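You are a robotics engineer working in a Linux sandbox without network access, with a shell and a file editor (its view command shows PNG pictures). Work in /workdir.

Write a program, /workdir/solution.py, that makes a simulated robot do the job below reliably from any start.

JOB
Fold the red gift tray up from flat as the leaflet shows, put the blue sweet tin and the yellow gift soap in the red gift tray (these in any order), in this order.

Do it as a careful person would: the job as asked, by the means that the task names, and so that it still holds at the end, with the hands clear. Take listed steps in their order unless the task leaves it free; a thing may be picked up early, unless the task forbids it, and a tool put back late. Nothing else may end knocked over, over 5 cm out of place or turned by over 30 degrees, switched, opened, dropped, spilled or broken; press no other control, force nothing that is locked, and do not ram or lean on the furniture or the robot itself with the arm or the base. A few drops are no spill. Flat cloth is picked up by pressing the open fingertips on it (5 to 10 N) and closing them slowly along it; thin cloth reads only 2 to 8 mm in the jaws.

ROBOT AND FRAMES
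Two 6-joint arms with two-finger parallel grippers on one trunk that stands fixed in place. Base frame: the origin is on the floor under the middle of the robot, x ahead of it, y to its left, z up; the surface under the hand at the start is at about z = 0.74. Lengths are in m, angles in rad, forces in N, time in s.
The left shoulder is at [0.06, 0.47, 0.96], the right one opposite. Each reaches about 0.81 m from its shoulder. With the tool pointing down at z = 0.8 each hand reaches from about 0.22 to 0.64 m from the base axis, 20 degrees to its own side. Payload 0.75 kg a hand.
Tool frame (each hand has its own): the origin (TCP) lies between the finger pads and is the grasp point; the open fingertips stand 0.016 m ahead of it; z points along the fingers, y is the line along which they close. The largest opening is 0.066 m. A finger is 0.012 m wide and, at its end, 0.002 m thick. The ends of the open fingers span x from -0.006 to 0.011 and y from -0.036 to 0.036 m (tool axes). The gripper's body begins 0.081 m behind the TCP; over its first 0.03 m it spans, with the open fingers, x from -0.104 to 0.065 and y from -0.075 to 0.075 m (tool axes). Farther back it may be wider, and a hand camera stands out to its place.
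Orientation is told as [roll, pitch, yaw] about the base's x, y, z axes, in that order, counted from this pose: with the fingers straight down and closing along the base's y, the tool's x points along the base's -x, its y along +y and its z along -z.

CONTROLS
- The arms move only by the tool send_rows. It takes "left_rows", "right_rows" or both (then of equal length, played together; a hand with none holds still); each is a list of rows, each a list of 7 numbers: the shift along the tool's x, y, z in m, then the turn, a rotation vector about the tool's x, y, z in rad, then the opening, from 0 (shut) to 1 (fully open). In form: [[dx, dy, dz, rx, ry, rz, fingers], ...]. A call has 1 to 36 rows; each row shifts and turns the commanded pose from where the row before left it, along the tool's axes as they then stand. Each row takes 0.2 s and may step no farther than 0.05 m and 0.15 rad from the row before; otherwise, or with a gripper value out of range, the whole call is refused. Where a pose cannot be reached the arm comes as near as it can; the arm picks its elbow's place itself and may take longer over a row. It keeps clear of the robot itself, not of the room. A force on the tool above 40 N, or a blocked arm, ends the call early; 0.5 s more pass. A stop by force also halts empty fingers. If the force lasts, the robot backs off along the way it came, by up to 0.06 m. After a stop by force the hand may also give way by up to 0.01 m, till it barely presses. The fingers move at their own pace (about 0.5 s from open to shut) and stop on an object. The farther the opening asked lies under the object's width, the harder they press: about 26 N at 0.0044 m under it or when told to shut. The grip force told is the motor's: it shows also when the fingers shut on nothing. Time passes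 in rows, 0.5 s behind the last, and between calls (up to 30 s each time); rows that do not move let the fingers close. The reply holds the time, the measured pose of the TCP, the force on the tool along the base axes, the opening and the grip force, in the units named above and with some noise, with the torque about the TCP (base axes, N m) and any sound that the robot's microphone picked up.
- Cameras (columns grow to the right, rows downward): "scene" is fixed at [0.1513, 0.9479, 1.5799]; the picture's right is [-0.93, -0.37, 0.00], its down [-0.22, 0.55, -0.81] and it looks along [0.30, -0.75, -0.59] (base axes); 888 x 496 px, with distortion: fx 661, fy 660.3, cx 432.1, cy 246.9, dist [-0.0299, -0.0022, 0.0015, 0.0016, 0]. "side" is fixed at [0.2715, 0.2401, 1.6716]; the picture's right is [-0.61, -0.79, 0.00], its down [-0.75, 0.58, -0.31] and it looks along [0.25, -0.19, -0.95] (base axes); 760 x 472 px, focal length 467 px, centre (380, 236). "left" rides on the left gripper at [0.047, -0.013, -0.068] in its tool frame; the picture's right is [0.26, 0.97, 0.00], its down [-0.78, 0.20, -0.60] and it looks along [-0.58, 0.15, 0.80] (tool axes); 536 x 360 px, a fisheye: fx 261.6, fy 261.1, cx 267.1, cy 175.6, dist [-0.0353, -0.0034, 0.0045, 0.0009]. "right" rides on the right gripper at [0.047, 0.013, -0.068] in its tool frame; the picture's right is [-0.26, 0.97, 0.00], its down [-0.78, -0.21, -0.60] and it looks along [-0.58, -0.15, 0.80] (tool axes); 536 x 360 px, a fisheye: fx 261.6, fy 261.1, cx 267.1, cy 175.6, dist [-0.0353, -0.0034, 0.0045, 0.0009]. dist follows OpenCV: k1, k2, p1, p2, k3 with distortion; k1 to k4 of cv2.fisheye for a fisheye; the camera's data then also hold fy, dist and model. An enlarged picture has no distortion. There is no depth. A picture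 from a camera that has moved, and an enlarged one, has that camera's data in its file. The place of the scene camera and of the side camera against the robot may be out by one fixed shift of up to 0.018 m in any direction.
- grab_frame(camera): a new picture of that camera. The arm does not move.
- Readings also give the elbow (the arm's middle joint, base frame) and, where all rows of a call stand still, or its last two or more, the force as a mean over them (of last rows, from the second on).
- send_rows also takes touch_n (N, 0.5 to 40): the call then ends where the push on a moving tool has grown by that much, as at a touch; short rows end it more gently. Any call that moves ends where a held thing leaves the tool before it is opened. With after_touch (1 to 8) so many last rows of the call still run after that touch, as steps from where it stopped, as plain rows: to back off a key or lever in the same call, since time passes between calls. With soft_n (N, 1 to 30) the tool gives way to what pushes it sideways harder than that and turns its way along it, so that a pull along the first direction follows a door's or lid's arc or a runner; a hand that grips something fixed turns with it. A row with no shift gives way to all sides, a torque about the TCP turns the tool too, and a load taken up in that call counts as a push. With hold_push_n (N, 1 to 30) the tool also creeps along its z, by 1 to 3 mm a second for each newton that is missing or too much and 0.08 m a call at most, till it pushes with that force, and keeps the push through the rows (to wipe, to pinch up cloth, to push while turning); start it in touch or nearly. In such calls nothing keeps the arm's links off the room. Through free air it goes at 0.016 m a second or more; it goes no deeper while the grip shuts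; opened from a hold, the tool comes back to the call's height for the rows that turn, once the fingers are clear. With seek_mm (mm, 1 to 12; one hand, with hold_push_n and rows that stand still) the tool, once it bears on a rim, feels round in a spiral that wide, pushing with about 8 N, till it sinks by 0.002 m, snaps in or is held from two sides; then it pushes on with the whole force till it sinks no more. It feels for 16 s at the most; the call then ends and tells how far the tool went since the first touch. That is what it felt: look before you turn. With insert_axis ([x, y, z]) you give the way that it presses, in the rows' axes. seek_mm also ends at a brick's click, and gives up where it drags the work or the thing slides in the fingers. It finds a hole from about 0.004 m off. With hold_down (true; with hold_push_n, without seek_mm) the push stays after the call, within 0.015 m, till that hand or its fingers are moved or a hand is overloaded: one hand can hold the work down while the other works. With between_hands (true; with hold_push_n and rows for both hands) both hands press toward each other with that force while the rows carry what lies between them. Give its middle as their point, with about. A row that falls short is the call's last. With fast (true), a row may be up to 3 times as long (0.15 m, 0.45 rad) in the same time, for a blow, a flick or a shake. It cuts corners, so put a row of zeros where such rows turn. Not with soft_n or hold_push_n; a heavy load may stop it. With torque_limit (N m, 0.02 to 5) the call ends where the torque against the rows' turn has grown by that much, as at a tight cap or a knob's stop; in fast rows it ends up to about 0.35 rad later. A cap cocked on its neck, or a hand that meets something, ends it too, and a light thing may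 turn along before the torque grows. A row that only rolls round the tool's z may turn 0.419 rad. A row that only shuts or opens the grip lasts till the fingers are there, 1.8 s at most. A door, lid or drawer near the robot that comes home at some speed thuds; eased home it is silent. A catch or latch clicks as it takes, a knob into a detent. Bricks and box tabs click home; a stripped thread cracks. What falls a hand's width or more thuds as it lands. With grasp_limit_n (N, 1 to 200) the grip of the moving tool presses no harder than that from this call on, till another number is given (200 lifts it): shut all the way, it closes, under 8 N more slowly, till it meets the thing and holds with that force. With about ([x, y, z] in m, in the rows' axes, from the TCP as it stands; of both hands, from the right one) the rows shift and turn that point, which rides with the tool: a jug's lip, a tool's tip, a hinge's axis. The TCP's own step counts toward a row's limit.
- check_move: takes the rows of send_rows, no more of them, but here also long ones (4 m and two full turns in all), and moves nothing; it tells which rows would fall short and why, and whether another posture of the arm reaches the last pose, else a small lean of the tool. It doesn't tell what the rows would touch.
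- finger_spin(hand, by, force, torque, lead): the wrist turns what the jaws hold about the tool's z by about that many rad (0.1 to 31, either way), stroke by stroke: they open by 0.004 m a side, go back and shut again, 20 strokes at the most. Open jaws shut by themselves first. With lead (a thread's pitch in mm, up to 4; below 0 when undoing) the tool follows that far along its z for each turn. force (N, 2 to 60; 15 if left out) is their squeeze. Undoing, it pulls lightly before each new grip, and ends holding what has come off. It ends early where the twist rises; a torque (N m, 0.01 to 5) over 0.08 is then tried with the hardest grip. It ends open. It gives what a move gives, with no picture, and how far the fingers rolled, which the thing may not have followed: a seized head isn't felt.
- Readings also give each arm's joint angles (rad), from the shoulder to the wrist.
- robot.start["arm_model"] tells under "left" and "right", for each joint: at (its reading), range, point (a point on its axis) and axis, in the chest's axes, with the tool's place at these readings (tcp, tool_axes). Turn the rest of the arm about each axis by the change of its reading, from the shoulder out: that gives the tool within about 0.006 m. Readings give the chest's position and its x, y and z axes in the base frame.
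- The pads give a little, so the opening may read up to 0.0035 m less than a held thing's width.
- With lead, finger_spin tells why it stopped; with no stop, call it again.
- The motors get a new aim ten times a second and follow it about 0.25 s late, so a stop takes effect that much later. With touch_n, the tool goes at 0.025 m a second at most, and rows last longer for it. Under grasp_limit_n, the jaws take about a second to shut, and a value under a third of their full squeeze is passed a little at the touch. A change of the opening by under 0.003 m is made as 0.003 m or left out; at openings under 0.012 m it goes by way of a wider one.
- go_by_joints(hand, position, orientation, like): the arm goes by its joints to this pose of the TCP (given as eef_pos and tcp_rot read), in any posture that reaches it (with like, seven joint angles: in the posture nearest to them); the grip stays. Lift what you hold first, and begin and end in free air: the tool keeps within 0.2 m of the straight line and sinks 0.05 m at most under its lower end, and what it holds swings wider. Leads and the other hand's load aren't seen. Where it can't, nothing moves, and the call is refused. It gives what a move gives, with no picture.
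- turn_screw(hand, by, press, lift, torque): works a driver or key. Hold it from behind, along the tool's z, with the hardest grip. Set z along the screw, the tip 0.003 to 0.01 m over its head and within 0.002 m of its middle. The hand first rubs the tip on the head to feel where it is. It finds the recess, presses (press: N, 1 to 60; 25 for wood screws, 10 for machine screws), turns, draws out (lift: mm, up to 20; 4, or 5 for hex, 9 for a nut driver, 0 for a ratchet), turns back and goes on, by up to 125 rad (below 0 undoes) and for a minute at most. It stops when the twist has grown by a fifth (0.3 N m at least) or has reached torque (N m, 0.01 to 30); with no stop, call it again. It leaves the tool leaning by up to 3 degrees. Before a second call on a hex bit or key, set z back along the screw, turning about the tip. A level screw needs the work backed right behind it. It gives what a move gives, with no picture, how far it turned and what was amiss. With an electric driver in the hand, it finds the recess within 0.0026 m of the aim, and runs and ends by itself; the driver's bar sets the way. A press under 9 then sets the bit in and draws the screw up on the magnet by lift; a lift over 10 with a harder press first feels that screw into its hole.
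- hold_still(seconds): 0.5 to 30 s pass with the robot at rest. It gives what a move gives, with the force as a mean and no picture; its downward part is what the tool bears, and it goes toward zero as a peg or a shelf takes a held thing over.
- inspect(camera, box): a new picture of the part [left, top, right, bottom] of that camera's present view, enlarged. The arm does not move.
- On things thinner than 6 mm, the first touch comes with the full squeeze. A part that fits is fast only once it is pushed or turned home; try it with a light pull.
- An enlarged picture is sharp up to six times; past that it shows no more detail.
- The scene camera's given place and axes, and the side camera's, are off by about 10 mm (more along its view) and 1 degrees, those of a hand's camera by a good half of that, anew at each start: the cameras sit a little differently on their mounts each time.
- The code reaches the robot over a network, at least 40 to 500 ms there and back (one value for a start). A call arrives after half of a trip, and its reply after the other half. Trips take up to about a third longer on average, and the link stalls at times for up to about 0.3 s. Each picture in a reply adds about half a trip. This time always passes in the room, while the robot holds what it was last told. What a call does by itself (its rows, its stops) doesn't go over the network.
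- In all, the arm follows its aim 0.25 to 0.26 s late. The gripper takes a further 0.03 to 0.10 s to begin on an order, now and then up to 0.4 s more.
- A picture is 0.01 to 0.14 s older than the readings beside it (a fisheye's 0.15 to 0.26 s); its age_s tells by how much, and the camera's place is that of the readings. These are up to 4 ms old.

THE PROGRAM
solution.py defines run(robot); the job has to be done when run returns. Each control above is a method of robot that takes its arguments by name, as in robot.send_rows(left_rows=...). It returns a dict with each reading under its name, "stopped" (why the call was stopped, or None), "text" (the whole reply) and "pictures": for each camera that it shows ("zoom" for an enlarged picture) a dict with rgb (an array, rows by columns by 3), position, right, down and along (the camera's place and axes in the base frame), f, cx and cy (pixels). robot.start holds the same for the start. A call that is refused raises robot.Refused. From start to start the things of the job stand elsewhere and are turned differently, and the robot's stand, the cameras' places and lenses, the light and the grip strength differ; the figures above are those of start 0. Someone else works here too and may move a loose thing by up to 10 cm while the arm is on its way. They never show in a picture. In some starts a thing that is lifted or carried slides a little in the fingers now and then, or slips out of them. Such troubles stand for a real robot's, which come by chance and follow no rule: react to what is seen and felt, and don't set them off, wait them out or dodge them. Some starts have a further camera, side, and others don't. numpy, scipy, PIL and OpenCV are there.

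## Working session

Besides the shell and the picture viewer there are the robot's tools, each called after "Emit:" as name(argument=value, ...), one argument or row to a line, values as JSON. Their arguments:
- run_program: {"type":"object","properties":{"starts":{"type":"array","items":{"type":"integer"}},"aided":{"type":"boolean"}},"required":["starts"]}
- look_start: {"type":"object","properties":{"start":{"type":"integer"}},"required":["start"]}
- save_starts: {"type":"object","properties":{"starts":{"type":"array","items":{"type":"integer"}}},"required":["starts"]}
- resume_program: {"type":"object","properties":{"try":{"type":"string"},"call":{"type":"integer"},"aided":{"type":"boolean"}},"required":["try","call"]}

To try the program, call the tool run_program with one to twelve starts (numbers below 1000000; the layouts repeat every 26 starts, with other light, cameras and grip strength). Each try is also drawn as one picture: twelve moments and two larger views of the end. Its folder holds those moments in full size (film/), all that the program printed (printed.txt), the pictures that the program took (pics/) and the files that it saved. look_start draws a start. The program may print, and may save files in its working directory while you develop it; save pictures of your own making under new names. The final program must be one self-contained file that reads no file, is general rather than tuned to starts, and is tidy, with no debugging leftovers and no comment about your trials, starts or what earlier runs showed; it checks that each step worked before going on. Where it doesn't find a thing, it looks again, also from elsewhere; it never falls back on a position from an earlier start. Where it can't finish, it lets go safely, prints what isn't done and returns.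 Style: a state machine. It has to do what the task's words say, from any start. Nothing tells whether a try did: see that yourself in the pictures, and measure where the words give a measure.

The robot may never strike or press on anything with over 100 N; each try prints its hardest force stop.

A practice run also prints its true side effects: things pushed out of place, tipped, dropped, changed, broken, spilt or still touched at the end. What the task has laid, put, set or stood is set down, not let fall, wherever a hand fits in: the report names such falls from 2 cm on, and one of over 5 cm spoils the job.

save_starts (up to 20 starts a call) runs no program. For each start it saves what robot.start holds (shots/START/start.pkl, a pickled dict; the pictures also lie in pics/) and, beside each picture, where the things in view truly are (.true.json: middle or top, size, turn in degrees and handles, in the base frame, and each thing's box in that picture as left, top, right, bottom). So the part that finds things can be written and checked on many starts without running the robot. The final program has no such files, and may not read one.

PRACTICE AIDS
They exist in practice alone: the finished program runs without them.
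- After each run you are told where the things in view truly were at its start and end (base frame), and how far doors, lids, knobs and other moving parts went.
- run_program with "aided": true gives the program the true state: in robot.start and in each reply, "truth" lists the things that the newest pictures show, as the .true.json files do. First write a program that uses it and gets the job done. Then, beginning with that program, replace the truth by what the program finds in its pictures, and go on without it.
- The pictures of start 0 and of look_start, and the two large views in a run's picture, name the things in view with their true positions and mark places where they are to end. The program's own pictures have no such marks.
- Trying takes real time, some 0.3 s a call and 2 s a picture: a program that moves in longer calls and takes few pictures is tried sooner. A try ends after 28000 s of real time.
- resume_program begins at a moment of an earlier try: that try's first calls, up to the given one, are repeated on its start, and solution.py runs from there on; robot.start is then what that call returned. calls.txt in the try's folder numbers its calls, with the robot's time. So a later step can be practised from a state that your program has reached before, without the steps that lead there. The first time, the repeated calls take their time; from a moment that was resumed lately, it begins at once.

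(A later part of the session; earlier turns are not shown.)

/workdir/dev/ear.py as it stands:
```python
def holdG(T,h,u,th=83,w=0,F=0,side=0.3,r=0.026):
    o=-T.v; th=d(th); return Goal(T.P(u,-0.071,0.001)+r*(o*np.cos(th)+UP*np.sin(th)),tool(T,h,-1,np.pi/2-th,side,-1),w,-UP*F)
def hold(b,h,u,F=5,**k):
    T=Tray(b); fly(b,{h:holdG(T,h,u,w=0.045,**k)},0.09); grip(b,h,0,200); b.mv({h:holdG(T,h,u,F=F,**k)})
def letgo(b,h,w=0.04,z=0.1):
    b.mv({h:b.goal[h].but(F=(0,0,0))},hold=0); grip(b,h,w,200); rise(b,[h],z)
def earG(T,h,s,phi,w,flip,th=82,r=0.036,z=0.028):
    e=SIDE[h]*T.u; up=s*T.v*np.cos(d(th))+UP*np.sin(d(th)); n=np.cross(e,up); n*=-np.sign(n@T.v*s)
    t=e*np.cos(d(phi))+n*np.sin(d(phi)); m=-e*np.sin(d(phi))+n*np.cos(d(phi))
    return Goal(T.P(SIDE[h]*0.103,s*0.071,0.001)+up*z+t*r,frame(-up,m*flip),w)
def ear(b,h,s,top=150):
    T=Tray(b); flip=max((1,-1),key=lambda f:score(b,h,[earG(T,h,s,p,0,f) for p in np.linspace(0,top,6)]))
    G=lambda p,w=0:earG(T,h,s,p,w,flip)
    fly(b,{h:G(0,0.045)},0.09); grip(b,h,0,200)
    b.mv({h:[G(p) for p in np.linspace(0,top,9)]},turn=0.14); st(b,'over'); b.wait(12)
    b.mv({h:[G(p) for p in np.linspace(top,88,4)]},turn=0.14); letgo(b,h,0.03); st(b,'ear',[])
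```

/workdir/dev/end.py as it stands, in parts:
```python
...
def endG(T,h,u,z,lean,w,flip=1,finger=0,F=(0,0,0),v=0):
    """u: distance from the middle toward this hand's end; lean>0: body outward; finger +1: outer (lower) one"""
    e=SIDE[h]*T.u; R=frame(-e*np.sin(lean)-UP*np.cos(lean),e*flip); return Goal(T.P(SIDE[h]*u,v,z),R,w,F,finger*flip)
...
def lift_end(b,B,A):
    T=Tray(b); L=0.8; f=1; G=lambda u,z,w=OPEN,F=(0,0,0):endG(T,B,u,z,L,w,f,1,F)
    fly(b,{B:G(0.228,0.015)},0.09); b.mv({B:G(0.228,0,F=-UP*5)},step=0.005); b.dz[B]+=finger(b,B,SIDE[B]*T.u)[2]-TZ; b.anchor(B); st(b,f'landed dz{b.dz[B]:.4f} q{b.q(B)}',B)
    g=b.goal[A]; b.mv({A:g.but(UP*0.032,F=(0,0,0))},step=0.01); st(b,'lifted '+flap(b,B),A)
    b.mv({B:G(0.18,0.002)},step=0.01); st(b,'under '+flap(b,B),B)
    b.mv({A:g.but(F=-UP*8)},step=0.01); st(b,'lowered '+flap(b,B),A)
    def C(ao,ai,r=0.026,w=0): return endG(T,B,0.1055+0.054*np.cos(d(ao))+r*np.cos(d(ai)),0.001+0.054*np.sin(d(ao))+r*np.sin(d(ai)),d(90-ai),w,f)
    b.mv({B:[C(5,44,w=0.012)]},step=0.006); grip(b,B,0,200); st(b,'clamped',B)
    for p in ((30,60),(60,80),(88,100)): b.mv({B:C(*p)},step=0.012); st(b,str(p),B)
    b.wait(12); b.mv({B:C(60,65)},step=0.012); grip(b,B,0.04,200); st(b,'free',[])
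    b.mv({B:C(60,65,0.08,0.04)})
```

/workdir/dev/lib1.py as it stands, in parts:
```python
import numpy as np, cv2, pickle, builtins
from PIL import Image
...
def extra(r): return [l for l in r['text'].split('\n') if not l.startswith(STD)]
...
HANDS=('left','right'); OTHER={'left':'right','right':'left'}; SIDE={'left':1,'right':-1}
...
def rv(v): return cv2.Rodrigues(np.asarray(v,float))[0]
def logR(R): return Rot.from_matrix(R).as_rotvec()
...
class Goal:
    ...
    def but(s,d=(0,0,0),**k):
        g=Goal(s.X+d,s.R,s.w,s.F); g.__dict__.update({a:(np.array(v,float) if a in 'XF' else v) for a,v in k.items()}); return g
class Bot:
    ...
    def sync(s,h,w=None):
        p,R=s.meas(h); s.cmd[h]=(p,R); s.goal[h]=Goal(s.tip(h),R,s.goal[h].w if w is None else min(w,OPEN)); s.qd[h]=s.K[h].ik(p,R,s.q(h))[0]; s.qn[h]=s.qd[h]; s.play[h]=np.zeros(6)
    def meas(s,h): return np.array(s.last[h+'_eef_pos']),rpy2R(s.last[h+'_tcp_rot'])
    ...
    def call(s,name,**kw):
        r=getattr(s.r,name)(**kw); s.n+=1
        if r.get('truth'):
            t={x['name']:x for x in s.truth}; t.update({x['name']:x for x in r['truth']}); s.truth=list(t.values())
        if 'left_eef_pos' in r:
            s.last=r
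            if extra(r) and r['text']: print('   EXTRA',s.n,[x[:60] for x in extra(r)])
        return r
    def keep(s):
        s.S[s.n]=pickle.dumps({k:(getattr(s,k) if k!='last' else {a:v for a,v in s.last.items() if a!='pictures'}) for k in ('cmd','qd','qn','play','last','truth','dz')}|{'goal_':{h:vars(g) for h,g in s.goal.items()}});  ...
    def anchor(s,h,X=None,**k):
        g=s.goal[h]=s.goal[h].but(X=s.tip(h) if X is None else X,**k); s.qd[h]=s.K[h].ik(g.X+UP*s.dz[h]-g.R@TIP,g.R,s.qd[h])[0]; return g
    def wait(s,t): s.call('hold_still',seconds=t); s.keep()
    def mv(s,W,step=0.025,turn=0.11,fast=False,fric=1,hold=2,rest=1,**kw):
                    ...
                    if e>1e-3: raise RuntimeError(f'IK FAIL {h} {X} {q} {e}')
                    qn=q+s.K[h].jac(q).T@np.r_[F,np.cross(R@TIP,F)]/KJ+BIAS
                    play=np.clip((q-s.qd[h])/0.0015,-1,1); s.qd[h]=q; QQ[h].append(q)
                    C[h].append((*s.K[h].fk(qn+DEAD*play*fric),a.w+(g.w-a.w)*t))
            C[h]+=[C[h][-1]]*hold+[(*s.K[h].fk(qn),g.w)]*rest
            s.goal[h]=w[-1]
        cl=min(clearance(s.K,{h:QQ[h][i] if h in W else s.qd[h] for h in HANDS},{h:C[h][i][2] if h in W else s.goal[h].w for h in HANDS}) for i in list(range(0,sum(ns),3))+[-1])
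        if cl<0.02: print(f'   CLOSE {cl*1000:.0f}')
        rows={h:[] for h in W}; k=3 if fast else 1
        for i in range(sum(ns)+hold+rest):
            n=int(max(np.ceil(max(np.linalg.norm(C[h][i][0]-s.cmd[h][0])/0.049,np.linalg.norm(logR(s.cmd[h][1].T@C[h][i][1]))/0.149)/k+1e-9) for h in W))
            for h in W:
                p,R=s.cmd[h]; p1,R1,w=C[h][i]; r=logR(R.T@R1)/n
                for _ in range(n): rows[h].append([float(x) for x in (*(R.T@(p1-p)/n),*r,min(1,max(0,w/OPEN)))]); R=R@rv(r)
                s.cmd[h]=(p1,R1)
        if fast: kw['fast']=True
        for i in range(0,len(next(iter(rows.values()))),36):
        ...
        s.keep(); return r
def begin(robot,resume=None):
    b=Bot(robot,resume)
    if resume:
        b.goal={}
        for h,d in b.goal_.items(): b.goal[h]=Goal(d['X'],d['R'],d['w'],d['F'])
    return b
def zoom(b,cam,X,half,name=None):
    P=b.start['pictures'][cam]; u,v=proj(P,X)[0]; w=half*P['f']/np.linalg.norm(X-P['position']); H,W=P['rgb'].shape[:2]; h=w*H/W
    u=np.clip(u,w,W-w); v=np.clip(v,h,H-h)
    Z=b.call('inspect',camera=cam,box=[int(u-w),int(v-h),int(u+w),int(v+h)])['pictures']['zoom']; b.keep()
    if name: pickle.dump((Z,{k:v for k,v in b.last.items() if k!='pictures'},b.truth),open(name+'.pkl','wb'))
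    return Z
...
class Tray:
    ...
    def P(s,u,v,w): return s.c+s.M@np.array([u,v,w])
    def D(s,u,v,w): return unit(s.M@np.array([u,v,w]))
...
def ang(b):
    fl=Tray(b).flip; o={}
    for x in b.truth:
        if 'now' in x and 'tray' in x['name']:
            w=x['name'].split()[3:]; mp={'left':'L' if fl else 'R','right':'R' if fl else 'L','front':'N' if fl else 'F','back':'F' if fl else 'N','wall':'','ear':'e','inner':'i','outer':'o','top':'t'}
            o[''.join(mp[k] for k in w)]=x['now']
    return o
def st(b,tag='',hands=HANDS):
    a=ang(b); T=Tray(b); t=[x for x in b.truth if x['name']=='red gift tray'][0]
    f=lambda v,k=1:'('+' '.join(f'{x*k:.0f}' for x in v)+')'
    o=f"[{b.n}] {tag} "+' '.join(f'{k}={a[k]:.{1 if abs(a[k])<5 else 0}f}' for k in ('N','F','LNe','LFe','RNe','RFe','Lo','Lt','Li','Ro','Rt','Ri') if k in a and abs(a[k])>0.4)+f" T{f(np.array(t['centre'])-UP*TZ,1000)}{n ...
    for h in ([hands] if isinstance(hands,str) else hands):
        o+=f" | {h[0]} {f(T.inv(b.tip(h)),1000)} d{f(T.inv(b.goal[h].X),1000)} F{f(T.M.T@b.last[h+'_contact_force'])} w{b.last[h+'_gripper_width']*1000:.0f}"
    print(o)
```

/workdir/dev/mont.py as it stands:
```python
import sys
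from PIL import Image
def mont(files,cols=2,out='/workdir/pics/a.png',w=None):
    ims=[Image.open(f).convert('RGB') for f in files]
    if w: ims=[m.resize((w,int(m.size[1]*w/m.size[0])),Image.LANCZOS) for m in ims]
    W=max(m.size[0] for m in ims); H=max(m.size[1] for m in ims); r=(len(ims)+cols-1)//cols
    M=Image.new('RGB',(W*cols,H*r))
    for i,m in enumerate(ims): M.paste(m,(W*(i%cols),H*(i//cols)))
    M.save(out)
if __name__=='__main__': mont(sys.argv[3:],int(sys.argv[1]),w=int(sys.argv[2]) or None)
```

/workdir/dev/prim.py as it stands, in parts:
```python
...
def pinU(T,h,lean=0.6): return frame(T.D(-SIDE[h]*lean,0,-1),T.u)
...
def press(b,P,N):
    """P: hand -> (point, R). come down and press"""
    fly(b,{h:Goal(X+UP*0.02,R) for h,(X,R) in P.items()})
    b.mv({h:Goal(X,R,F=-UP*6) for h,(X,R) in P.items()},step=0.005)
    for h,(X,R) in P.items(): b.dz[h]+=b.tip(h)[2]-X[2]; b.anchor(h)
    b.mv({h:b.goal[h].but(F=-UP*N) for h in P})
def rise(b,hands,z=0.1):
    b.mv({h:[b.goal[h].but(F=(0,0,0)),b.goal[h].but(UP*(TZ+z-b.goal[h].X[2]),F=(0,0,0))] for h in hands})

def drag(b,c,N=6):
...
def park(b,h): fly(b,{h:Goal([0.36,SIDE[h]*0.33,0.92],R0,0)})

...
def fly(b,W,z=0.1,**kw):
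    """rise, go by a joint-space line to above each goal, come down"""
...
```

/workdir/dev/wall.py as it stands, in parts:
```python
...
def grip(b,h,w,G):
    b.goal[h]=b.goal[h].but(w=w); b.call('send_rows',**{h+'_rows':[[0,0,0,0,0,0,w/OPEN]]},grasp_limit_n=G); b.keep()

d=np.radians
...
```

View /workdir/pics/a.png

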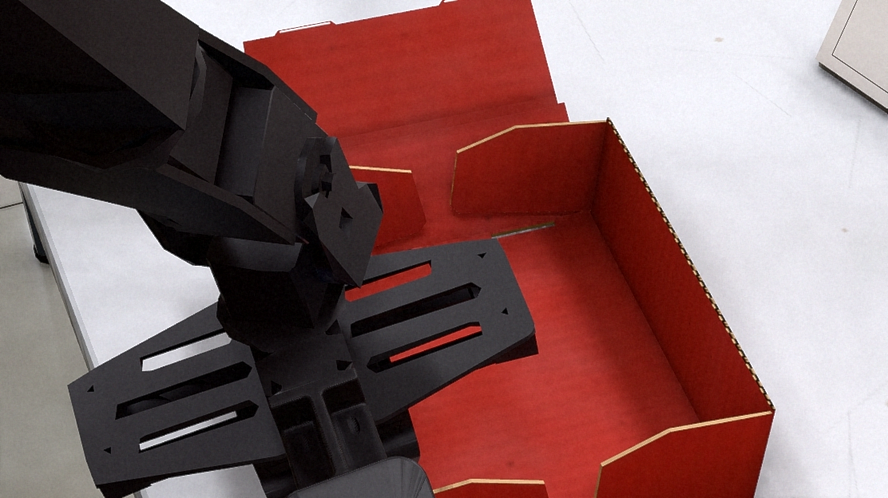

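```bash
cd /workdir/dev; cat >> end.py <<'E'
def pin(b,A,u=0.03,N=18,lean=0.4):
    T=Tray(b); press(b,{A:(T.P(SIDE[A]*u,0,0.002),pinU(T,A,lean))},N)
def roll(b,B,r=0.034,u0=0.1055):
    T=Tray(b); f=1; a=ang(b); k=B[0].upper(); ao=a[k+'o']; ai=ao+a[k+'t']+a[k+'i']
    def U(ao,ai,lean,w,off=0): return endG(T,B,u0+0.054*np.cos(d(ao))+r*np.cos(d(ai))+off*np.sin(d(ai)),0.054*np.sin(d(ao))+r*np.sin(d(ai))-off*np.cos(d(ai)),d(lean),w,f,-1)
    def V(v): v=d(v)/2; return endG(T,B,u0-0.002-r*np.cos(v)*np.sin(v),0.054-r*np.cos(v)**2,v,2*r*np.sin(v)+0.005,f)
    fly(b,{B:U(ao,ai,55,0.04).but(T.u*SIDE[B]*0.04)},0.09)
    b.mv({B:[U(ao,ai,55,0.05),U(65,95,60,0.06)]},step=0.01); st(b,'push')
    b.mv({B:[U(80,120,62,0.064),V(125)]},step=0.008); st(b,'V125')
    for v in (100,75,50,30,15):
        b.mv({B:[V(v+10),V(v)]},step=0.006,turn=0.05); st(b,f'V{v} g{b.last[B+"_gripper_force"]}')
        if v==50: zoom(b,'scene',T.P(SIDE[B]*0.1,0,0.03),0.12)
    b.mv({B:V(0)},step=0.006,turn=0.05); grip(b,B,0,200); st(b,'squeezed'); b.wait(2)
    grip(b,B,0.03,200); st(b,'free',[]); rise(b,[B]); st(b,'off',[])
E
cat > e20.py <<'E'
def run(robot):
    b=begin(robot,('040_start4',183) if REAL else None)
    if not REAL:
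        drag(b,(0.385,0)); park(b,'left'); hold(b,'right',-0.075)
        for t in b.truth:
            if 'outer wall' in t['name']: t['now']=42
    letgo(b,'right'); pin(b,'right')
    roll(b,'left'); park(b,'left')
    zoom(b,'scene',Tray(b).P(0.1,0,0.03),0.12)
E
tail -1 ../runs/040_start4/calls.txt | cut -c1-150; cat lib1.py coll.py prim.py wall.py ear.py end.py e20.py > ../solution.py; python mock.py >/dev/null; grep -E "CLOSE|landed" /tmp/mock/log.txt
```

```text
183 650.6 s inspect
```

Emit:
resume_program(
  try="040_start4",
  call=183,
  aided=true,
)

```text
start 4: the program ran to its end; ended at 695 s after 22 calls; force stops 0; side effects: gift tray is still touched; picture: runs/041_start4/film.png
truly, at the start (base frame, m): red gift tray middle [0.444, -0.026, 0.741], turned -85.0 degrees; blue sweet tin middle [0.352, 0.346, 0.76], turned 5.0 degrees; red gift tray inside top [0.448, -0.025, 0.742], turned -85.0 degrees; yellow gift soap middle [0.5, -0.3, 0.756], turned 172.0 degrees; red gift tray left inner wall middle [0.427, 0.162, 0.741], turned to 0.0 degrees (shut 90.0, open 0.0); red gift tray left wall top middle [0.429, 0.134, 0.741], turned to 0.0 degrees (shut 90.0, open 0.0); red gift tray left outer wall middle [0.432, 0.106, 0.741], turned to 0.0 degrees (shut 90.0, open 0.0); red gift tray left front ear middle [0.336, 0.1, 0.741], turned to 0.0 degrees (shut 90.0, open 0.0); red gift tray left back ear middle [0.527, 0.118, 0.741], turned to 0.0 degrees (shut 90.0, open 0.0); red gift tray right front ear middle [0.361, -0.169, 0.741], turned to 0.0 degrees (shut 90.0, open 0.0); red gift tray front wall middle [0.347, -0.034, 0.741], turned to 0.0 degrees (shut 90.0, open 0.0); red gift tray right outer wall middle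 [0.456, -0.157, 0.741], turned to 0.0 degrees (shut 90.0, open 0.0); red gift tray right wall top middle [0.459, -0.185, 0.741], turned to 0.0 degrees (shut 90.0, open 0.0); red gift tray right inner wall middle [0.462, -0.213, 0.741], turned to 0.0 degrees (shut 90.0, open 0.0); red gift tray back wall middle [0.541, -0.017, 0.741], turned to 0.0 degrees (shut 90.0, open 0.0); red gift tray right back ear middle [0.552, -0.151, 0.741], turned to 0.0 degrees (shut 90.0, open 0.0)
truly, at the end (base frame, m): red gift tray middle [0.382, -0.008, 0.741], turned 85.0 degrees; blue sweet tin middle [0.531, 0.39, 0.76], turned 6.0 degrees; red gift tray inside top [0.378, -0.008, 0.742], turned 85.0 degrees; yellow gift soap middle [0.5, -0.3, 0.756], turned 172.0 degrees; red gift tray left front ear middle [0.426, -0.117, 0.777], turned to 87.9 degrees (shut 90.0, open 0.0); red gift tray front wall middle [0.464, -0.015, 0.764], turned to 64.1 degrees (shut 90.0, open 0.0); red gift tray left back ear middle [0.317, -0.107, 0.778], turned to 88.9 degrees (shut 90.0, open 0.0); red gift tray back wall middle [0.298, -0.001, 0.763], turned to 59.5 degrees (shut 90.0, open 0.0); red gift tray left outer wall middle [0.371, -0.14, 0.741], turned to 0.5 degrees (shut 90.0, open 0.0); red gift tray left wall top middle [0.368, -0.168, 0.741], turned to 0.8 degrees (shut 90.0, open 0.0); red gift tray right front ear middle [0.444, 0.088, 0.777], turned to 93.1 degrees (shut 90.0, open 0.0); red gift tray right outer wall middle [0.391, 0.105, 0.766], turned to 73.1 degrees (shut 90.0, open 0.0); red gift tray left inner wall middle [0.366, -0.196, 0.743], turned to 0.9 degrees (shut 90.0, open 0.0); red gift tray right back ear middle [0.334, 0.098, 0.778], turned to 93.1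 degrees (shut 90.0, open 0.0); red gift tray right wall top middle [0.392, 0.113, 0.793], turned to 6.1 degrees (shut 90.0, open 0.0); red gift tray right inner wall middle [0.392, 0.114, 0.821], turned to 9.3 degrees (shut 90.0, open 0.0)
truly, parts that move: red gift tray left inner wall turns from 90 (shut) to 0 (open) degrees: 0 at the start, 0 to 0.9 on the way, 0.9 at the end; red gift tray left wall top turns from 90 (shut) to 0 (open) degrees: 0 at the start, 0 to 0.8 on the way, 0.8 at the end; red gift tray left outer wall turns from 90 (shut) to 0 (open) degrees: 0 at the start, 0 to 1.8 on the way, 0.5 at the end; red gift tray left front ear turns from 90 (shut) to 0 (open) degrees: 0 at the start, 0 to 87.9 on the way, 87.9 at the end; red gift tray left back ear turns from 90 (shut) to 0 (open) degrees: 0 at the start, 0 to 88.9 on the way, 88.9 at the end; red gift tray right front ear turns from 90 (shut) to 0 (open) degrees: 0 at the start, 0 to 158.5 on the way, 93.1 at the end; red gift tray front wall turns from 90 (shut) to 0 (open) degrees: 0 at the start, 0 to 78.9 on the way, 64.1 at the end; red gift tray right outer wall turns from 90 (shut) to 0 (open) degrees: 0 at the start, 0 to 131.6 on the way, 73.1 at the end
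```

```bash
cd /workdir; R=$(ls -d runs/* | tail -1); cat $R/log.txt | sed 's/RNe.*RFe=..//; s/Ro=.*Ri=...//'; cd dev; python mont.py 2 600 $(ls ../$R/pics/*zoom.png | tail -2)
```

```text
[191] push N=74 F=79 LNe=90 LFe=87  Lo=77 Lt=7 Li=10  T(382 -7 1)-5/0 | l (142 0 57) d(140 -0 57) F(0 3 -1) w60 | r (-32 1 2) d(-32 1 2) F(7 5 14) w0
[192] V125 N=70 F=72 LNe=133 LFe=137  Lo=107 Lt=12 Li=16  T(382 -7 1)-5/0 | l (92 2 49) d(90 -0 47) F(-0 3 0) w66 | r (-32 1 2) d(-32 1 2) F(6 3 14) w0
[193] V100 g0.0 N=68 F=69 LNe=146 LFe=146  Lo=117 Lt=14 Li=18  T(382 -7 1)-5/0 | l (87 1 42) d(87 0 40) F(-1 5 -1) w56 | r (-32 1 2) d(-32 1 2) F(7 3 14) w0
[194] V75 g1.5 N=64 F=65 LNe=156 LFe=158  Lo=126 Lt=15 Li=17  T(382 -7 1)-5/0 | l (87 0 37) d(87 -0 33) F(1 -4 3) w47 | r (-32 1 2) d(-32 1 2) F(8 3 14) w0
[195] V50 g1.9 N=54 F=54 LNe=155 LFe=156  Lo=132 Lt=6 Li=9  T(382 -8 1)-5/0 | l (90 2 33) d(91 -0 26) F(-0 -2 5) w34 | r (-31 1 2) d(-31 1 2) F(6 3 14) w0
[197] V30 g0.1 N=54 F=55 LNe=148 LFe=150  Lo=127 Lt=6 Li=9  T(382 -8 1)-5/0 | l (99 1 24) d(96 -0 22) F(3 -2 1) w23 | r (-31 1 2) d(-31 1 2) F(5 4 14) w0
[198] V15 g0.1 N=55 F=58 LNe=128 LFe=130  Lo=113 Lt=6 Li=9  T(382 -8 1)-5/0 | l (104 1 22) d(100 -0 21) F(3 -3 0) w13 | r (-32 1 2) d(-31 1 2) F(5 3 15) w0
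[200] squeezed N=59 F=63 LNe=118 LFe=121  Lo=105 Lt=5 Li=9  T(382 -8 1)-5/0 | l (107 2 20) d(104 -0 20) F(-0 2 1) w0 | r (-32 1 2) d(-31 1 2) F(6 3 14) w0
[202] free N=59 F=62 LNe=144 LFe=150  Lo=121 Lt=5 Li=9  T(382 -8 1)-5/0
[203] off N=60 F=64 LNe=94 LFe=94  Lo=91 Lt=6 Li=9  T(382 -8 1)-5/0
```

View /workdir/pics/a.png

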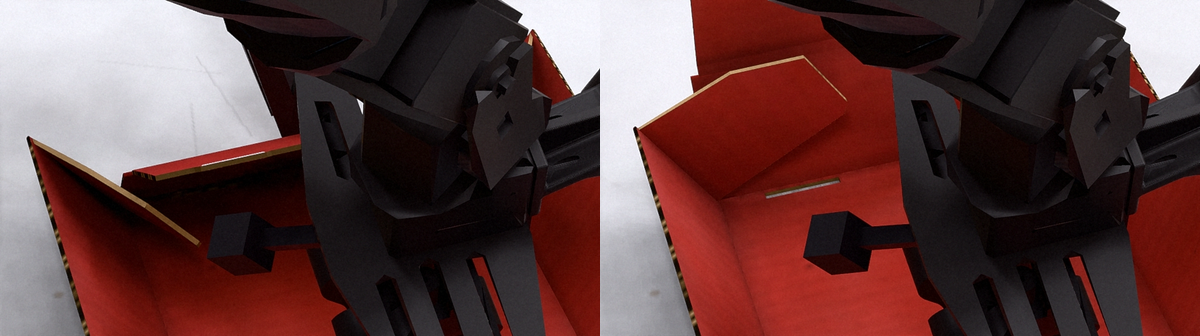

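```bash
cd /workdir/dev; python - <<'E'
s=open('end.py').read()
a=s.index("    for p in ((30,60)"); c=s.index("def pin(")
s=s[:a]+'''def crease_end(b,B,A,top=125):
    T=Tray(b); f=1
    def C(ao,ai,r=0.028,w=0,F=0): return endG(T,B,0.1055+0.054*np.cos(d(ao))+r*np.cos(d(ai)),0.001+0.054*np.sin(d(ao))+r*np.sin(d(ai)),d(90-ai),w,f,F=-UP*F)
    b.mv({B:[C(0,a,F=6) for a in np.linspace(44,top,6)]},step=0.012); st(b,'over'); b.wait(12); st(b,'held',B)
    b.mv({B:[C(a,top) for a in (20,40,60,70)]},step=0.012); st(b,'up',B); b.wait(12)
    b.mv({B:C(40,108)},step=0.012); grip(b,B,0.03,200); b.mv({B:C(40,108,0.075,0.03)}); st(b,'free',[])
'''+s[c:]
a=s.index("def roll(")
s=s[:a]+'''def roll(b,B,r=0.04,u0=0.1055):
    T=Tray(b); f=1; a=ang(b); k=B[0].upper(); ao=a[k+'o']; ai=ao+a[k+'t']+a[k+'i']
    if not REAL: ao,ai=38,106
    e=lambda a:np.array([np.cos(d(a)),np.sin(d(a))])
    def V(ao,ai,off=0,r=r):
        H=np.array([u0,0])+0.054*e(ao); Pi=H+r*e(ai)+(0.003+off)*e(ai-90); Po=H-0.032*e(ao)+0.001*e(ao-90); D=Pi-Po
        return endG(T,B,*Pi,min(np.arctan2(D[1],-D[0]),d(58)),min(np.linalg.norm(D),OPEN),f,-1)
    fly(b,{B:V(ao,ai,0.04)},0.09)
    for p in ((ao,ai),(55,128),(70,150),(82,170),(88,190),(90,210),(90,230),(90,250)):
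        b.mv({B:V(*p,r=min(r,np.interp(p[1],(170,250),(r,0.034))))},step=0.006,turn=0.05); st(b,f'V{p[1]:.0f} g{b.last[B+"_gripper_force"]}',B)
        if p[1]==230: zoom(b,'scene',T.P(SIDE[B]*0.1,0,0.03),0.12)
    b.mv({B:endG(T,B,u0-0.002,0.021,0,0.008,f)},step=0.006,turn=0.05); grip(b,B,0,200); st(b,'squeezed'); b.wait(2)
    grip(b,B,0.03,200); st(b,'free',[]); rise(b,[B]); st(b,'off',[])
'''
open('end.py','w').write(s)
E
cat > e21.py <<'E'
def run(robot):
    b=begin(robot,('040_start4',175) if REAL else None)
    if not REAL:
        drag(b,(0.385,0)); park(b,'left'); hold(b,'right',-0.075); lift_end(b,'left','right')
    letgo(b,'right'); pin(b,'right',0.055); st(b,'pinned',[])
    crease_end(b,'left','right')
    roll(b,'left'); park(b,'left')
    zoom(b,'scene',Tray(b).P(0.1,0,0.03),0.12)
E
cat lib1.py coll.py prim.py wall.py ear.py end.py e21.py > ../solution.py; python mock.py >/dev/null; grep -E -A1 "CLOSE" /tmp/mock/log.txt
```

```text
   CLOSE 9
[26] up  T(385 0 1)0/0 | l (108 2 78) d(108 0 75) F(-0 0 0) w0
```

```bash
cd /workdir/dev; sed -i 's/C(a,top) for a in/C(a,top-a\/7) for a in/' end.py; cat lib1.py coll.py prim.py wall.py ear.py end.py e21.py > ../solution.py; python mock.py >/dev/null; grep -E -A1 "CLOSE" /tmp/mock/log.txt
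```

```text
(no output)
```

Emit:
resume_program(
  try="040_start4",
  call=175,
  aided=true,
)

```text
start 4: the program ran to its end; ended at 716 s after 30 calls; force stops 0; side effects: gift tray is still touched; picture: runs/042_start4/film.png
truly, at the start (base frame, m): red gift tray middle [0.444, -0.026, 0.741], turned -85.0 degrees; blue sweet tin middle [0.352, 0.346, 0.76], turned 5.0 degrees; red gift tray inside top [0.448, -0.025, 0.742], turned -85.0 degrees; yellow gift soap middle [0.5, -0.3, 0.756], turned 172.0 degrees; red gift tray left inner wall middle [0.427, 0.162, 0.741], turned to 0.0 degrees (shut 90.0, open 0.0); red gift tray left wall top middle [0.429, 0.134, 0.741], turned to 0.0 degrees (shut 90.0, open 0.0); red gift tray left outer wall middle [0.432, 0.106, 0.741], turned to 0.0 degrees (shut 90.0, open 0.0); red gift tray left front ear middle [0.336, 0.1, 0.741], turned to 0.0 degrees (shut 90.0, open 0.0); red gift tray left back ear middle [0.527, 0.118, 0.741], turned to 0.0 degrees (shut 90.0, open 0.0); red gift tray right front ear middle [0.361, -0.169, 0.741], turned to 0.0 degrees (shut 90.0, open 0.0); red gift tray front wall middle [0.347, -0.034, 0.741], turned to 0.0 degrees (shut 90.0, open 0.0); red gift tray right outer wall middle [0.456, -0.157, 0.741], turned to 0.0 degrees (shut 90.0, open 0.0); red gift tray right wall top middle [0.459, -0.185, 0.741], turned to 0.0 degrees (shut 90.0, open 0.0); red gift tray right inner wall middle [0.462, -0.213, 0.741], turned to 0.0 degrees (shut 90.0, open 0.0); red gift tray back wall middle [0.541, -0.017, 0.741], turned to 0.0 degrees (shut 90.0, open 0.0); red gift tray right back ear middle [0.552, -0.151, 0.741], turned to 0.0 degrees (shut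 90.0, open 0.0)
truly, at the end (base frame, m): red gift tray middle [0.387, -0.011, 0.741], turned 79.0 degrees; blue sweet tin middle [0.531, 0.39, 0.76], turned 6.0 degrees; red gift tray inside top [0.383, -0.01, 0.742], turned 79.0 degrees; yellow gift soap middle [0.5, -0.3, 0.756], turned 172.0 degrees; red gift tray left front ear middle [0.41, -0.122, 0.771], turned to 87.9 degrees (shut 90.0, open 0.0); red gift tray left back ear middle [0.32, -0.106, 0.773], turned to 84.5 degrees (shut 90.0, open 0.0); red gift tray left outer wall middle [0.362, -0.141, 0.741], turned to 0.0 degrees (shut 90.0, open 0.0); red gift tray left wall top middle [0.356, -0.168, 0.741], turned to 0.7 degrees (shut 90.0, open 0.0); red gift tray front wall middle [0.461, -0.026, 0.767], turned to 79.8 degrees (shut 90.0, open 0.0); red gift tray back wall middle [0.31, 0.004, 0.766], turned to 74.2 degrees (shut 90.0, open 0.0); red gift tray left inner wall middle [0.351, -0.196, 0.742], turned to 0.8 degrees (shut 90.0, open 0.0); red gift tray right front ear middle [0.45, 0.083, 0.771], turned to 88.4 degrees (shut 90.0, open 0.0); red gift tray right back ear middle [0.36, 0.099, 0.773], turned to 90.4 degrees (shut 90.0, open 0.0); red gift tray right outer wall middle [0.41, 0.109, 0.762], turned to 52.1 degrees (shut 90.0, open 0.0); red gift tray right inner wall middle [0.411, 0.113, 0.807], turned to 65.5 degrees (shut 90.0, open 0.0); red gift tray right wall top middle [0.413, 0.125, 0.784], turned to 5.9 degrees (shut 90.0, open 0.0)
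truly, parts that move: red gift tray left inner wall turns from 90 (shut) to 0 (open) degrees: 0 at the start, 0 to 0.9 on the way, 0.8 at the end; red gift tray left wall top turns from 90 (shut) to 0 (open) degrees: 0 at the start, 0 to 0.8 on the way, 0.7 at the end; red gift tray left outer wall turns from 90 (shut) to 0 (open) degrees: 0 at the start, 0 to 1.5 on the way, 0 at the end; red gift tray left front ear turns from 90 (shut) to 0 (open) degrees: 0 at the start, 0 to 87.9 on the way, 87.9 at the end; red gift tray left back ear turns from 90 (shut) to 0 (open) degrees: 0 at the start, 0 to 88.9 on the way, 84.5 at the end; red gift tray right front ear turns from 90 (shut) to 0 (open) degrees: 0 at the start, 0 to 100.9 on the way, 88.4 at the end; red gift tray front wall turns from 90 (shut) to 0 (open) degrees: 0 at the start, 0 to 81.8 on the way, 79.8 at the end; red gift tray right outer wall turns from 90 (shut) to 0 (open) degrees: 0 at the start, 0 to 92.4 on the way, 52.1 at the end
```

```bash
cd /workdir; R=$(ls -d runs/* | tail -1); cat $R/log.txt | sed 's/RNe.*RFe=..//; s/Ro=.*Ri=...//'; cd dev; python mont.py 2 600 $(ls ../$R/pics/*zoom.png | tail -2)
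```

```text
[181] pinned N=74 F=79 LNe=90 LFe=87  Lo=9 Lt=15 Li=22 Rt=0.8 Ri=0.9 T(379 -7 1)-5/0
[182] over N=76 F=79 LNe=103 LFe=87  Lo=11 Lt=16 Li=104 Rt=0.8 Ri=0.9 T(385 -8 1)-9/0 | l (149 -20 16) d(143 -16 24) F(3 -4 2) w1 | r (-60 -2 2) d(-58 -4 2) F(4 4 18) w0
[183] held N=76 F=79 LNe=103 LFe=87  Lo=10 Lt=16 Li=104 Rt=0.8 Ri=0.9 T(385 -8 1)-9/0 | l (149 -19 16) d(143 -16 24) F(3 -3 1) w1
[184] up N=74 F=79 LNe=90 LFe=87  Lo=70 Lt=4.2 Li=45  T(384 -8 3)-9/1 | l (114 -18 66) d(112 -13 77) F(-1 -2 -7) w1
[188] free N=74 F=79 LNe=90 LFe=87  Lo=39 Lt=4.5 Li=60  T(383 -8 1)-9/0
[190] V104 g0.1 N=74 F=79 LNe=90 LFe=87  Lo=43 Lt=5 Li=63  T(383 -8 1)-9/0 | l (161 0 50) d(158 0 47) F(1 -3 1) w63
[191] V128 g0.0 N=74 F=79 LNe=90 LFe=87  Lo=57 Lt=7 Li=71  T(383 -8 1)-9/0 | l (132 1 55) d(130 0 52) F(-1 0 0) w60
[192] V150 g0.1 N=74 F=79 LNe=90 LFe=87  Lo=64 Lt=9 Li=83  T(383 -8 1)-9/0 | l (109 2 51) d(106 0 49) F(1 -5 1) w57
[193] V170 g0.6 N=76 F=79 LNe=107 LFe=88  Lo=82 Lt=9 Li=87  T(383 -8 1)-9/0 | l (96 1 42) d(92 0 43) F(3 1 -0) w54
[194] V190 g1.2 N=81 F=79 LNe=121 LFe=100  Lo=92 Lt=11 Li=85  T(383 -8 1)-9/0 | l (89 1 42) d(88 0 36) F(-0 2 4) w48
[195] V210 g4.5 N=82 F=79 LNe=122 LFe=101  Lo=92 Lt=16 Li=81  T(384 -9 1)-9/0 | l (87 -1 45) d(90 -1 30) F(6 -11 12) w40
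[196] V230 g14.6 N=84 F=80 LNe=122 LFe=100  Lo=92 Lt=8 Li=92  T(386 -11 1)-11/0 | l (88 -6 47) d(96 -7 25) F(6 -16 17) w32
[198] V250 g25.6 N=86 F=80 LNe=121 LFe=99  Lo=92 Lt=1.0 Li=101  T(386 -11 1)-11/0 | l (88 -9 47) d(101 -7 23) F(1 -12 19) w30
[200] squeezed N=90 F=82 LNe=118 LFe=96  Lo=91 Li=110  T(387 -11 1)-11/0 | l (92 -9 46) d(106 -8 21) F(-2 -9 21) w22 | r (-59 -2 2) d(-56 -4 2) F(0 2 17) w0
[202] free N=92 F=82 LNe=116 LFe=93  Lo=91 Lt=11 Li=103 Rt=0.7 Ri=0.8 T(387 -11 1)-11/0
[203] off N=74 F=80 LNe=90 LFe=88  Lo=52 Lt=6 Li=66 Rt=0.7 Ri=0.8 T(387 -11 1)-11/0
```

View /workdir/pics/a.png

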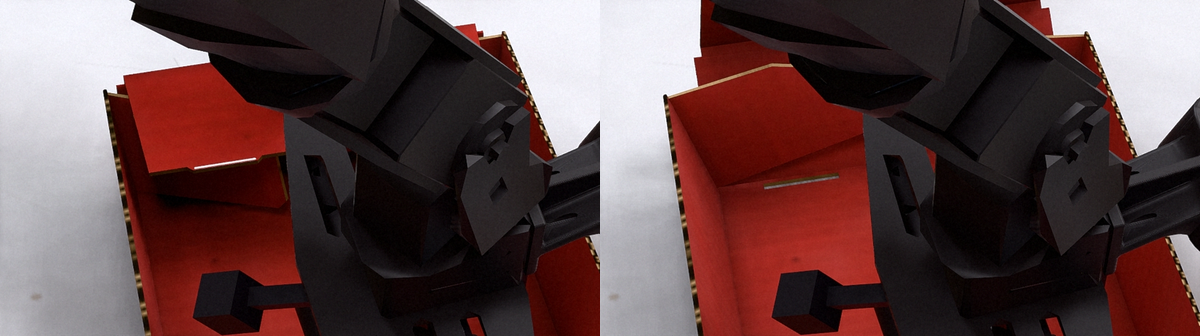

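```bash
cd /workdir/dev; cat > e22.py <<'E'
def run(robot):
    b=begin(robot,('042_start4',188) if REAL else None)
    if not REAL: drag(b,(0.385,0)); park(b,'left')
    else: rise(b,['right'])
    hold(b,'right',-0.06,12,th=89); st(b,'held','right')
    roll(b,'left'); park(b,'left')
    zoom(b,'scene',Tray(b).P(0.1,0,0.03),0.12)
E
cat lib1.py coll.py prim.py wall.py ear.py end.py e22.py > ../solution.py; python mock.py >/dev/null; grep -E -A1 "CLOSE" /tmp/mock/log.txt
```

```text
(no output)
```

Emit:
resume_program(
  try="042_start4",
  call=188,
  aided=true,
)

```text
start 4: the program ran to its end; ended at 722 s after 21 calls; force stops 0; side effects: gift tray back is still touched; picture: runs/043_start4/film.png
truly, at the start (base frame, m): red gift tray middle [0.444, -0.026, 0.741], turned -85.0 degrees; blue sweet tin middle [0.352, 0.346, 0.76], turned 5.0 degrees; red gift tray inside top [0.448, -0.025, 0.742], turned -85.0 degrees; yellow gift soap middle [0.5, -0.3, 0.756], turned 172.0 degrees; red gift tray left inner wall middle [0.427, 0.162, 0.741], turned to 0.0 degrees (shut 90.0, open 0.0); red gift tray left wall top middle [0.429, 0.134, 0.741], turned to 0.0 degrees (shut 90.0, open 0.0); red gift tray left outer wall middle [0.432, 0.106, 0.741], turned to 0.0 degrees (shut 90.0, open 0.0); red gift tray left front ear middle [0.336, 0.1, 0.741], turned to 0.0 degrees (shut 90.0, open 0.0); red gift tray left back ear middle [0.527, 0.118, 0.741], turned to 0.0 degrees (shut 90.0, open 0.0); red gift tray right front ear middle [0.361, -0.169, 0.741], turned to 0.0 degrees (shut 90.0, open 0.0); red gift tray front wall middle [0.347, -0.034, 0.741], turned to 0.0 degrees (shut 90.0, open 0.0); red gift tray right outer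 wall middle [0.456, -0.157, 0.741], turned to 0.0 degrees (shut 90.0, open 0.0); red gift tray right wall top middle [0.459, -0.185, 0.741], turned to 0.0 degrees (shut 90.0, open 0.0); red gift tray right inner wall middle [0.462, -0.213, 0.741], turned to 0.0 degrees (shut 90.0, open 0.0); red gift tray back wall middle [0.541, -0.017, 0.741], turned to 0.0 degrees (shut 90.0, open 0.0); red gift tray right back ear middle [0.552, -0.151, 0.741], turned to 0.0 degrees (shut 90.0, open 0.0)
truly, at the end (base frame, m): red gift tray middle [0.383, -0.007, 0.741], turned 82.0 degrees; blue sweet tin middle [0.531, 0.39, 0.76], turned 6.0 degrees; red gift tray inside top [0.379, -0.006, 0.742], turned 82.0 degrees; yellow gift soap middle [0.5, -0.3, 0.756], turned 172.0 degrees; red gift tray left back ear middle [0.328, -0.107, 0.767], turned to 84.5 degrees (shut 90.0, open 0.0); red gift tray back wall middle [0.312, 0.003, 0.767], turned to 87.2 degrees (shut 90.0, open 0.0); red gift tray left outer wall middle [0.365, -0.138, 0.741], turned to 0.6 degrees (shut 90.0, open 0.0); red gift tray left front ear middle [0.413, -0.117, 0.771], turned to 87.8 degrees (shut 90.0, open 0.0); red gift tray left wall top middle [0.361, -0.166, 0.742], turned to 0.8 degrees (shut 90.0, open 0.0); red gift tray left inner wall middle [0.357, -0.193, 0.743], turned to 0.9 degrees (shut 90.0, open 0.0); red gift tray front wall middle [0.458, -0.017, 0.767], turned to 79.8 degrees (shut 90.0, open 0.0); red gift tray right back ear middle [0.357, 0.101, 0.767], turned to 89.8 degrees (shut 90.0, open 0.0); red gift tray right inner wall middle [0.399, 0.108, 0.798], turned to 74.4 degrees (shut 90.0, open 0.0); red gift tray right outer wall middle [0.4, 0.114, 0.762], turned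 to 51.8 degrees (shut 90.0, open 0.0); red gift tray right front ear middle [0.441, 0.091, 0.771], turned to 87.5 degrees (shut 90.0, open 0.0); red gift tray right wall top middle [0.402, 0.13, 0.784], turned to 27.2 degrees (shut 90.0, open 0.0)
truly, parts that move: red gift tray left inner wall turns from 90 (shut) to 0 (open) degrees: 0 at the start, 0 to 0.9 on the way, 0.9 at the end; red gift tray left wall top turns from 90 (shut) to 0 (open) degrees: 0 at the start, 0 to 0.8 on the way, 0.8 at the end; red gift tray left outer wall turns from 90 (shut) to 0 (open) degrees: 0 at the start, 0 to 1.5 on the way, 0.6 at the end; red gift tray left front ear turns from 90 (shut) to 0 (open) degrees: 0 at the start, 0 to 87.9 on the way, 87.8 at the end; red gift tray left back ear turns from 90 (shut) to 0 (open) degrees: 0 at the start, 0 to 88.9 on the way, 84.5 at the end; red gift tray right front ear turns from 90 (shut) to 0 (open) degrees: 0 at the start, 0 to 90 on the way, 87.5 at the end; red gift tray front wall turns from 90 (shut) to 0 (open) degrees: 0 at the start, 0 to 83.8 on the way, 79.8 at the end; red gift tray right outer wall turns from 90 (shut) to 0 (open) degrees: 0 at the start, 0 to 90.5 on the way, 51.8 at the end
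```

```bash
cd /workdir; R=$(ls -d runs/* | tail -1); cat $R/log.txt | sed 's/RNe.*RFe=..//; s/Ro=.*Ri=...//'; cd dev; python mont.py 2 600 $(ls ../$R/pics/*zoom.png | tail -2)
```

```text
[192] held N=87 F=79 LNe=90 LFe=87  Lo=38 Lt=4.5 Li=60  T(383 -6 1)-8/0 | r (-59 -72 28) d(-61 -72 27) F(-0 1 10) w1
[194] V103 g0.1 N=87 F=79 LNe=90 LFe=87  Lo=43 Lt=5 Li=63  T(383 -7 1)-8/0 | l (161 -1 48) d(159 -0 46) F(1 -2 -0) w63
[195] V128 g0.2 N=87 F=79 LNe=90 LFe=87  Lo=58 Lt=7 Li=72  T(383 -7 1)-8/0 | l (132 -0 53) d(131 -0 52) F(-1 1 -0) w60
[196] V150 g0.5 N=87 F=79 LNe=90 LFe=87  Lo=64 Lt=9 Li=84  T(383 -7 1)-8/0 | l (110 1 51) d(107 -0 49) F(1 -2 0) w57
[197] V170 g0.2 N=87 F=79 LNe=90 LFe=88  Lo=78 Lt=10 Li=89  T(383 -7 1)-8/0 | l (98 -1 42) d(93 -0 43) F(-0 -1 -1) w56
[198] V190 g0.3 N=87 F=80 LNe=90 LFe=89  Lo=85 Lt=11 Li=97  T(383 -7 1)-8/0 | l (91 0 38) d(89 -0 36) F(-2 4 -1) w48
[199] V210 g0.1 N=87 F=81 LNe=90 LFe=89  Lo=89 Lt=13 Li=112  T(383 -7 1)-8/0 | l (92 -0 31) d(90 -0 30) F(-3 3 0) w38
[200] V230 g1.5 N=87 F=82 LNe=90 LFe=90  Lo=90 Lt=17 Li=123  T(383 -7 1)-8/0 | l (93 -1 29) d(94 -0 25) F(-2 -2 2) w27
   EXTRA 202 ['stopped in row 6 (left hand): the held thing left the tool; ']
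[202] V250 g0.2 N=87 F=83 LNe=90 LFe=90  Lo=90 Lt=39 Li=124  T(383 -7 1)-8/0 | l (99 -3 25) d(99 -3 25) F(-4 2 1) w16
[204] squeezed N=87 F=84 LNe=90 LFe=90  Lo=90 Lt=52 Li=127  T(385 -8 1)-9/0 | l (102 -4 24) d(105 -4 21) F(-9 7 0) w5 | r (-59 -72 28) d(-60 -73 27) F(2 0 0) w1
[206] free N=87 F=84 LNe=90 LFe=90  Lo=89 Lt=42 Li=116  T(384 -8 1)-8/0
[207] off N=87 F=80 LNe=90 LFe=88  Lo=52 Lt=27 Li=74  T(383 -7 1)-8/0
```

View /workdir/pics/a.png

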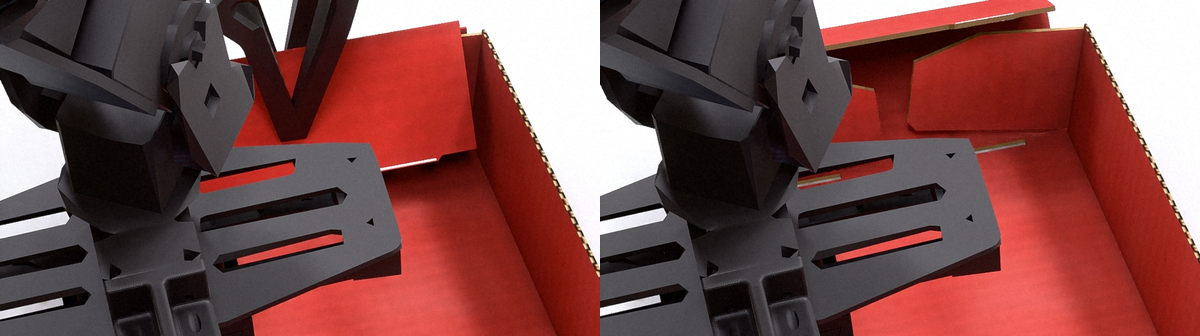

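```bash
cd /workdir/dev; python - <<'E'
s=open('lib1.py').read()
a=s.index("        rows={h:[] for h in W}; k=3"); c=s.index("def begin(")
s=s[:a]+'''        s.lost=False; N=sum(ns)+hold+rest; i=0; was=dict(s.cmd)
        while i<N:
            rows={h:[] for h in C}; idx=[]
            while i<N:
                n=int(max(np.ceil(max(np.linalg.norm(C[h][i][0]-s.cmd[h][0])/0.049,np.linalg.norm(logR(s.cmd[h][1].T@C[h][i][1]))/0.149)+1e-9) for h in C))
                if len(idx)+n>36: break
                for h in C:
                    p,R=s.cmd[h]; p1,R1,w=C[h][i]; r=logR(R.T@R1)/n
                    for _ in range(n): rows[h].append([float(x) for x in (*(R.T@(p1-p)/n),*r,min(1,max(0,w/OPEN)))]); R=R@rv(r)
                    s.cmd[h]=(p1,R1)
                idx+=[i]*n; i+=1
            r=s.call('send_rows',**{h+'_rows':v for h,v in rows.items()},**kw)
            if r['stopped'] and 'held thing' in r['text']:
                s.lost=True; i=min(idx[int(re.search(r'stopped in row (\\d+)',r['text']).group(1))-1],N-2)
                for h in HANDS:
                    s.cmd[h]=s.meas(h)
                    if h not in C: C[h]=[(*was[h],s.goal[h].w)]*N
            elif r['stopped'] or 'short' in r['text']:
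                for h in HANDS: s.sync(h)
                break
        s.keep(); return r
'''+s[c:]
s=s.replace("import numpy as np, cv2, pickle, builtins","import numpy as np, cv2, pickle, builtins, re").replace("[x[:60] for x in extra(r)]","[x[:90] for x in extra(r)]")
open('lib1.py','w').write(s)
E
cat > e23.py <<'E'
def run(robot):
    b=begin(robot,('043_start4',204) if REAL else None); B='left'
    if REAL: b.sync('right')
    g=b.anchor(B)
    for F in (12,25):
        b.mv({B:g.but(F=-UP*F)},fric=0); st(b,f'F{F}',B)
    b.wait(10); st(b,'waited',B)
    for G in (16,10,6):
        b.mv({B:g.but(F=-UP*25)},fric=0,grasp_limit_n=G,hold=6); st(b,f'G{G} {b.last[B+"_gripper_force"]}',B)
    b.mv({B:g.but(F=-UP*25)},fric=0,grasp_limit_n=200,hold=6); st(b,'full',B)
    g=b.anchor(B); b.mv({B:g.but(F=(0,0,0))},fric=0); grip(b,B,0.02,200); st(b,'open',B)
E
cat lib1.py coll.py prim.py wall.py ear.py end.py e23.py > ../solution.py; python mock.py >/dev/null
```

```text
(no output)
```

Emit:
resume_program(
  try="043_start4",
  call=204,
  aided=true,
)

```text
start 4: the program ran to its end; ended at 738 s after 9 calls; force stops 0; side effects: gift tray back is still touched; gift tray right inner is still touched; picture: runs/044_start4/film.png
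truly, at the start (base frame, m): red gift tray middle [0.444, -0.026, 0.741], turned -85.0 degrees; blue sweet tin middle [0.352, 0.346, 0.76], turned 5.0 degrees; red gift tray inside top [0.448, -0.025, 0.742], turned -85.0 degrees; yellow gift soap middle [0.5, -0.3, 0.756], turned 172.0 degrees; red gift tray left inner wall middle [0.427, 0.162, 0.741], turned to 0.0 degrees (shut 90.0, open 0.0); red gift tray left wall top middle [0.429, 0.134, 0.741], turned to 0.0 degrees (shut 90.0, open 0.0); red gift tray left outer wall middle [0.432, 0.106, 0.741], turned to 0.0 degrees (shut 90.0, open 0.0); red gift tray left front ear middle [0.336, 0.1, 0.741], turned to 0.0 degrees (shut 90.0, open 0.0); red gift tray left back ear middle [0.527, 0.118, 0.741], turned to 0.0 degrees (shut 90.0, open 0.0); red gift tray right front ear middle [0.361, -0.169, 0.741], turned to 0.0 degrees (shut 90.0, open 0.0); red gift tray front wall middle [0.347, -0.034, 0.741], turned to 0.0 degrees (shut 90.0, open 0.0); red gift tray right outer wall middle [0.456, -0.157, 0.741], turned to 0.0 degrees (shut 90.0, open 0.0); red gift tray right wall top middle [0.459, -0.185, 0.741], turned to 0.0 degrees (shut 90.0, open 0.0); red gift tray right inner wall middle [0.462, -0.213, 0.741], turned to 0.0 degrees (shut 90.0, open 0.0); red gift tray back wall middle [0.541, -0.017, 0.741], turned to 0.0 degrees (shut 90.0, open 0.0); red gift tray right back ear middle [0.552, -0.151, 0.741], turned to 0.0 degrees (shut 90.0, open 0.0)
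truly, at the end (base frame, m): red gift tray middle [0.383, -0.007, 0.741], turned 82.0 degrees; blue sweet tin middle [0.531, 0.39, 0.76], turned 6.0 degrees; red gift tray inside top [0.379, -0.006, 0.742], turned 82.0 degrees; yellow gift soap middle [0.5, -0.3, 0.756], turned 172.0 degrees; red gift tray right inner wall middle [0.398, 0.09, 0.771], turned to 120.8 degrees (shut 90.0, open 0.0); red gift tray right outer wall middle [0.399, 0.098, 0.767], turned to 89.9 degrees (shut 90.0, open 0.0); red gift tray right wall top middle [0.398, 0.096, 0.795], turned to 48.9 degrees (shut 90.0, open 0.0); red gift tray right back ear middle [0.358, 0.101, 0.767], turned to 89.6 degrees (shut 90.0, open 0.0); red gift tray right front ear middle [0.44, 0.089, 0.769], turned to 89.6 degrees (shut 90.0, open 0.0); red gift tray left back ear middle [0.327, -0.106, 0.767], turned to 84.5 degrees (shut 90.0, open 0.0); red gift tray back wall middle [0.312, 0.004, 0.767], turned to 87.3 degrees (shut 90.0, open 0.0); red gift tray left outer wall middle [0.364, -0.138, 0.741], turned to 0.6 degrees (shut 90.0, open 0.0); red gift tray left front ear middle [0.41, -0.117, 0.769], turned to 87.8 degrees (shut 90.0, open 0.0); red gift tray front wall middle [0.456, -0.018, 0.767], turned to 83.9 degrees (shut 90.0, open 0.0); red gift tray left wall top middle [0.36, -0.166, 0.742], turned to 0.8 degrees (shut 90.0, open 0.0); red gift tray left inner wall middle [0.356, -0.193, 0.743], turned to 0.9 degrees (shut 90.0, open 0.0)
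truly, parts that move: red gift tray left inner wall turns from 90 (shut) to 0 (open) degrees: 0 at the start, 0 to 0.9 on the way, 0.9 at the end; red gift tray left wall top turns from 90 (shut) to 0 (open) degrees: 0 at the start, 0 to 0.8 on the way, 0.8 at the end; red gift tray left outer wall turns from 90 (shut) to 0 (open) degrees: 0 at the start, 0 to 0.8 on the way, 0.6 at the end; red gift tray left front ear turns from 90 (shut) to 0 (open) degrees: 0 at the start, 0 to 87.9 on the way, 87.8 at the end; red gift tray left back ear turns from 90 (shut) to 0 (open) degrees: 0 at the start, 0 to 84.5 on the way, 84.5 at the end; red gift tray right front ear turns from 90 (shut) to 0 (open) degrees: 0 at the start, 0 to 90 on the way, 89.6 at the end; red gift tray front wall turns from 90 (shut) to 0 (open) degrees: 0 at the start, 0 to 84 on the way, 83.9 at the end; red gift tray right outer wall turns from 90 (shut) to 0 (open) degrees: 0 at the start, 0 to 90.5 on the way, 89.9 at the end
```

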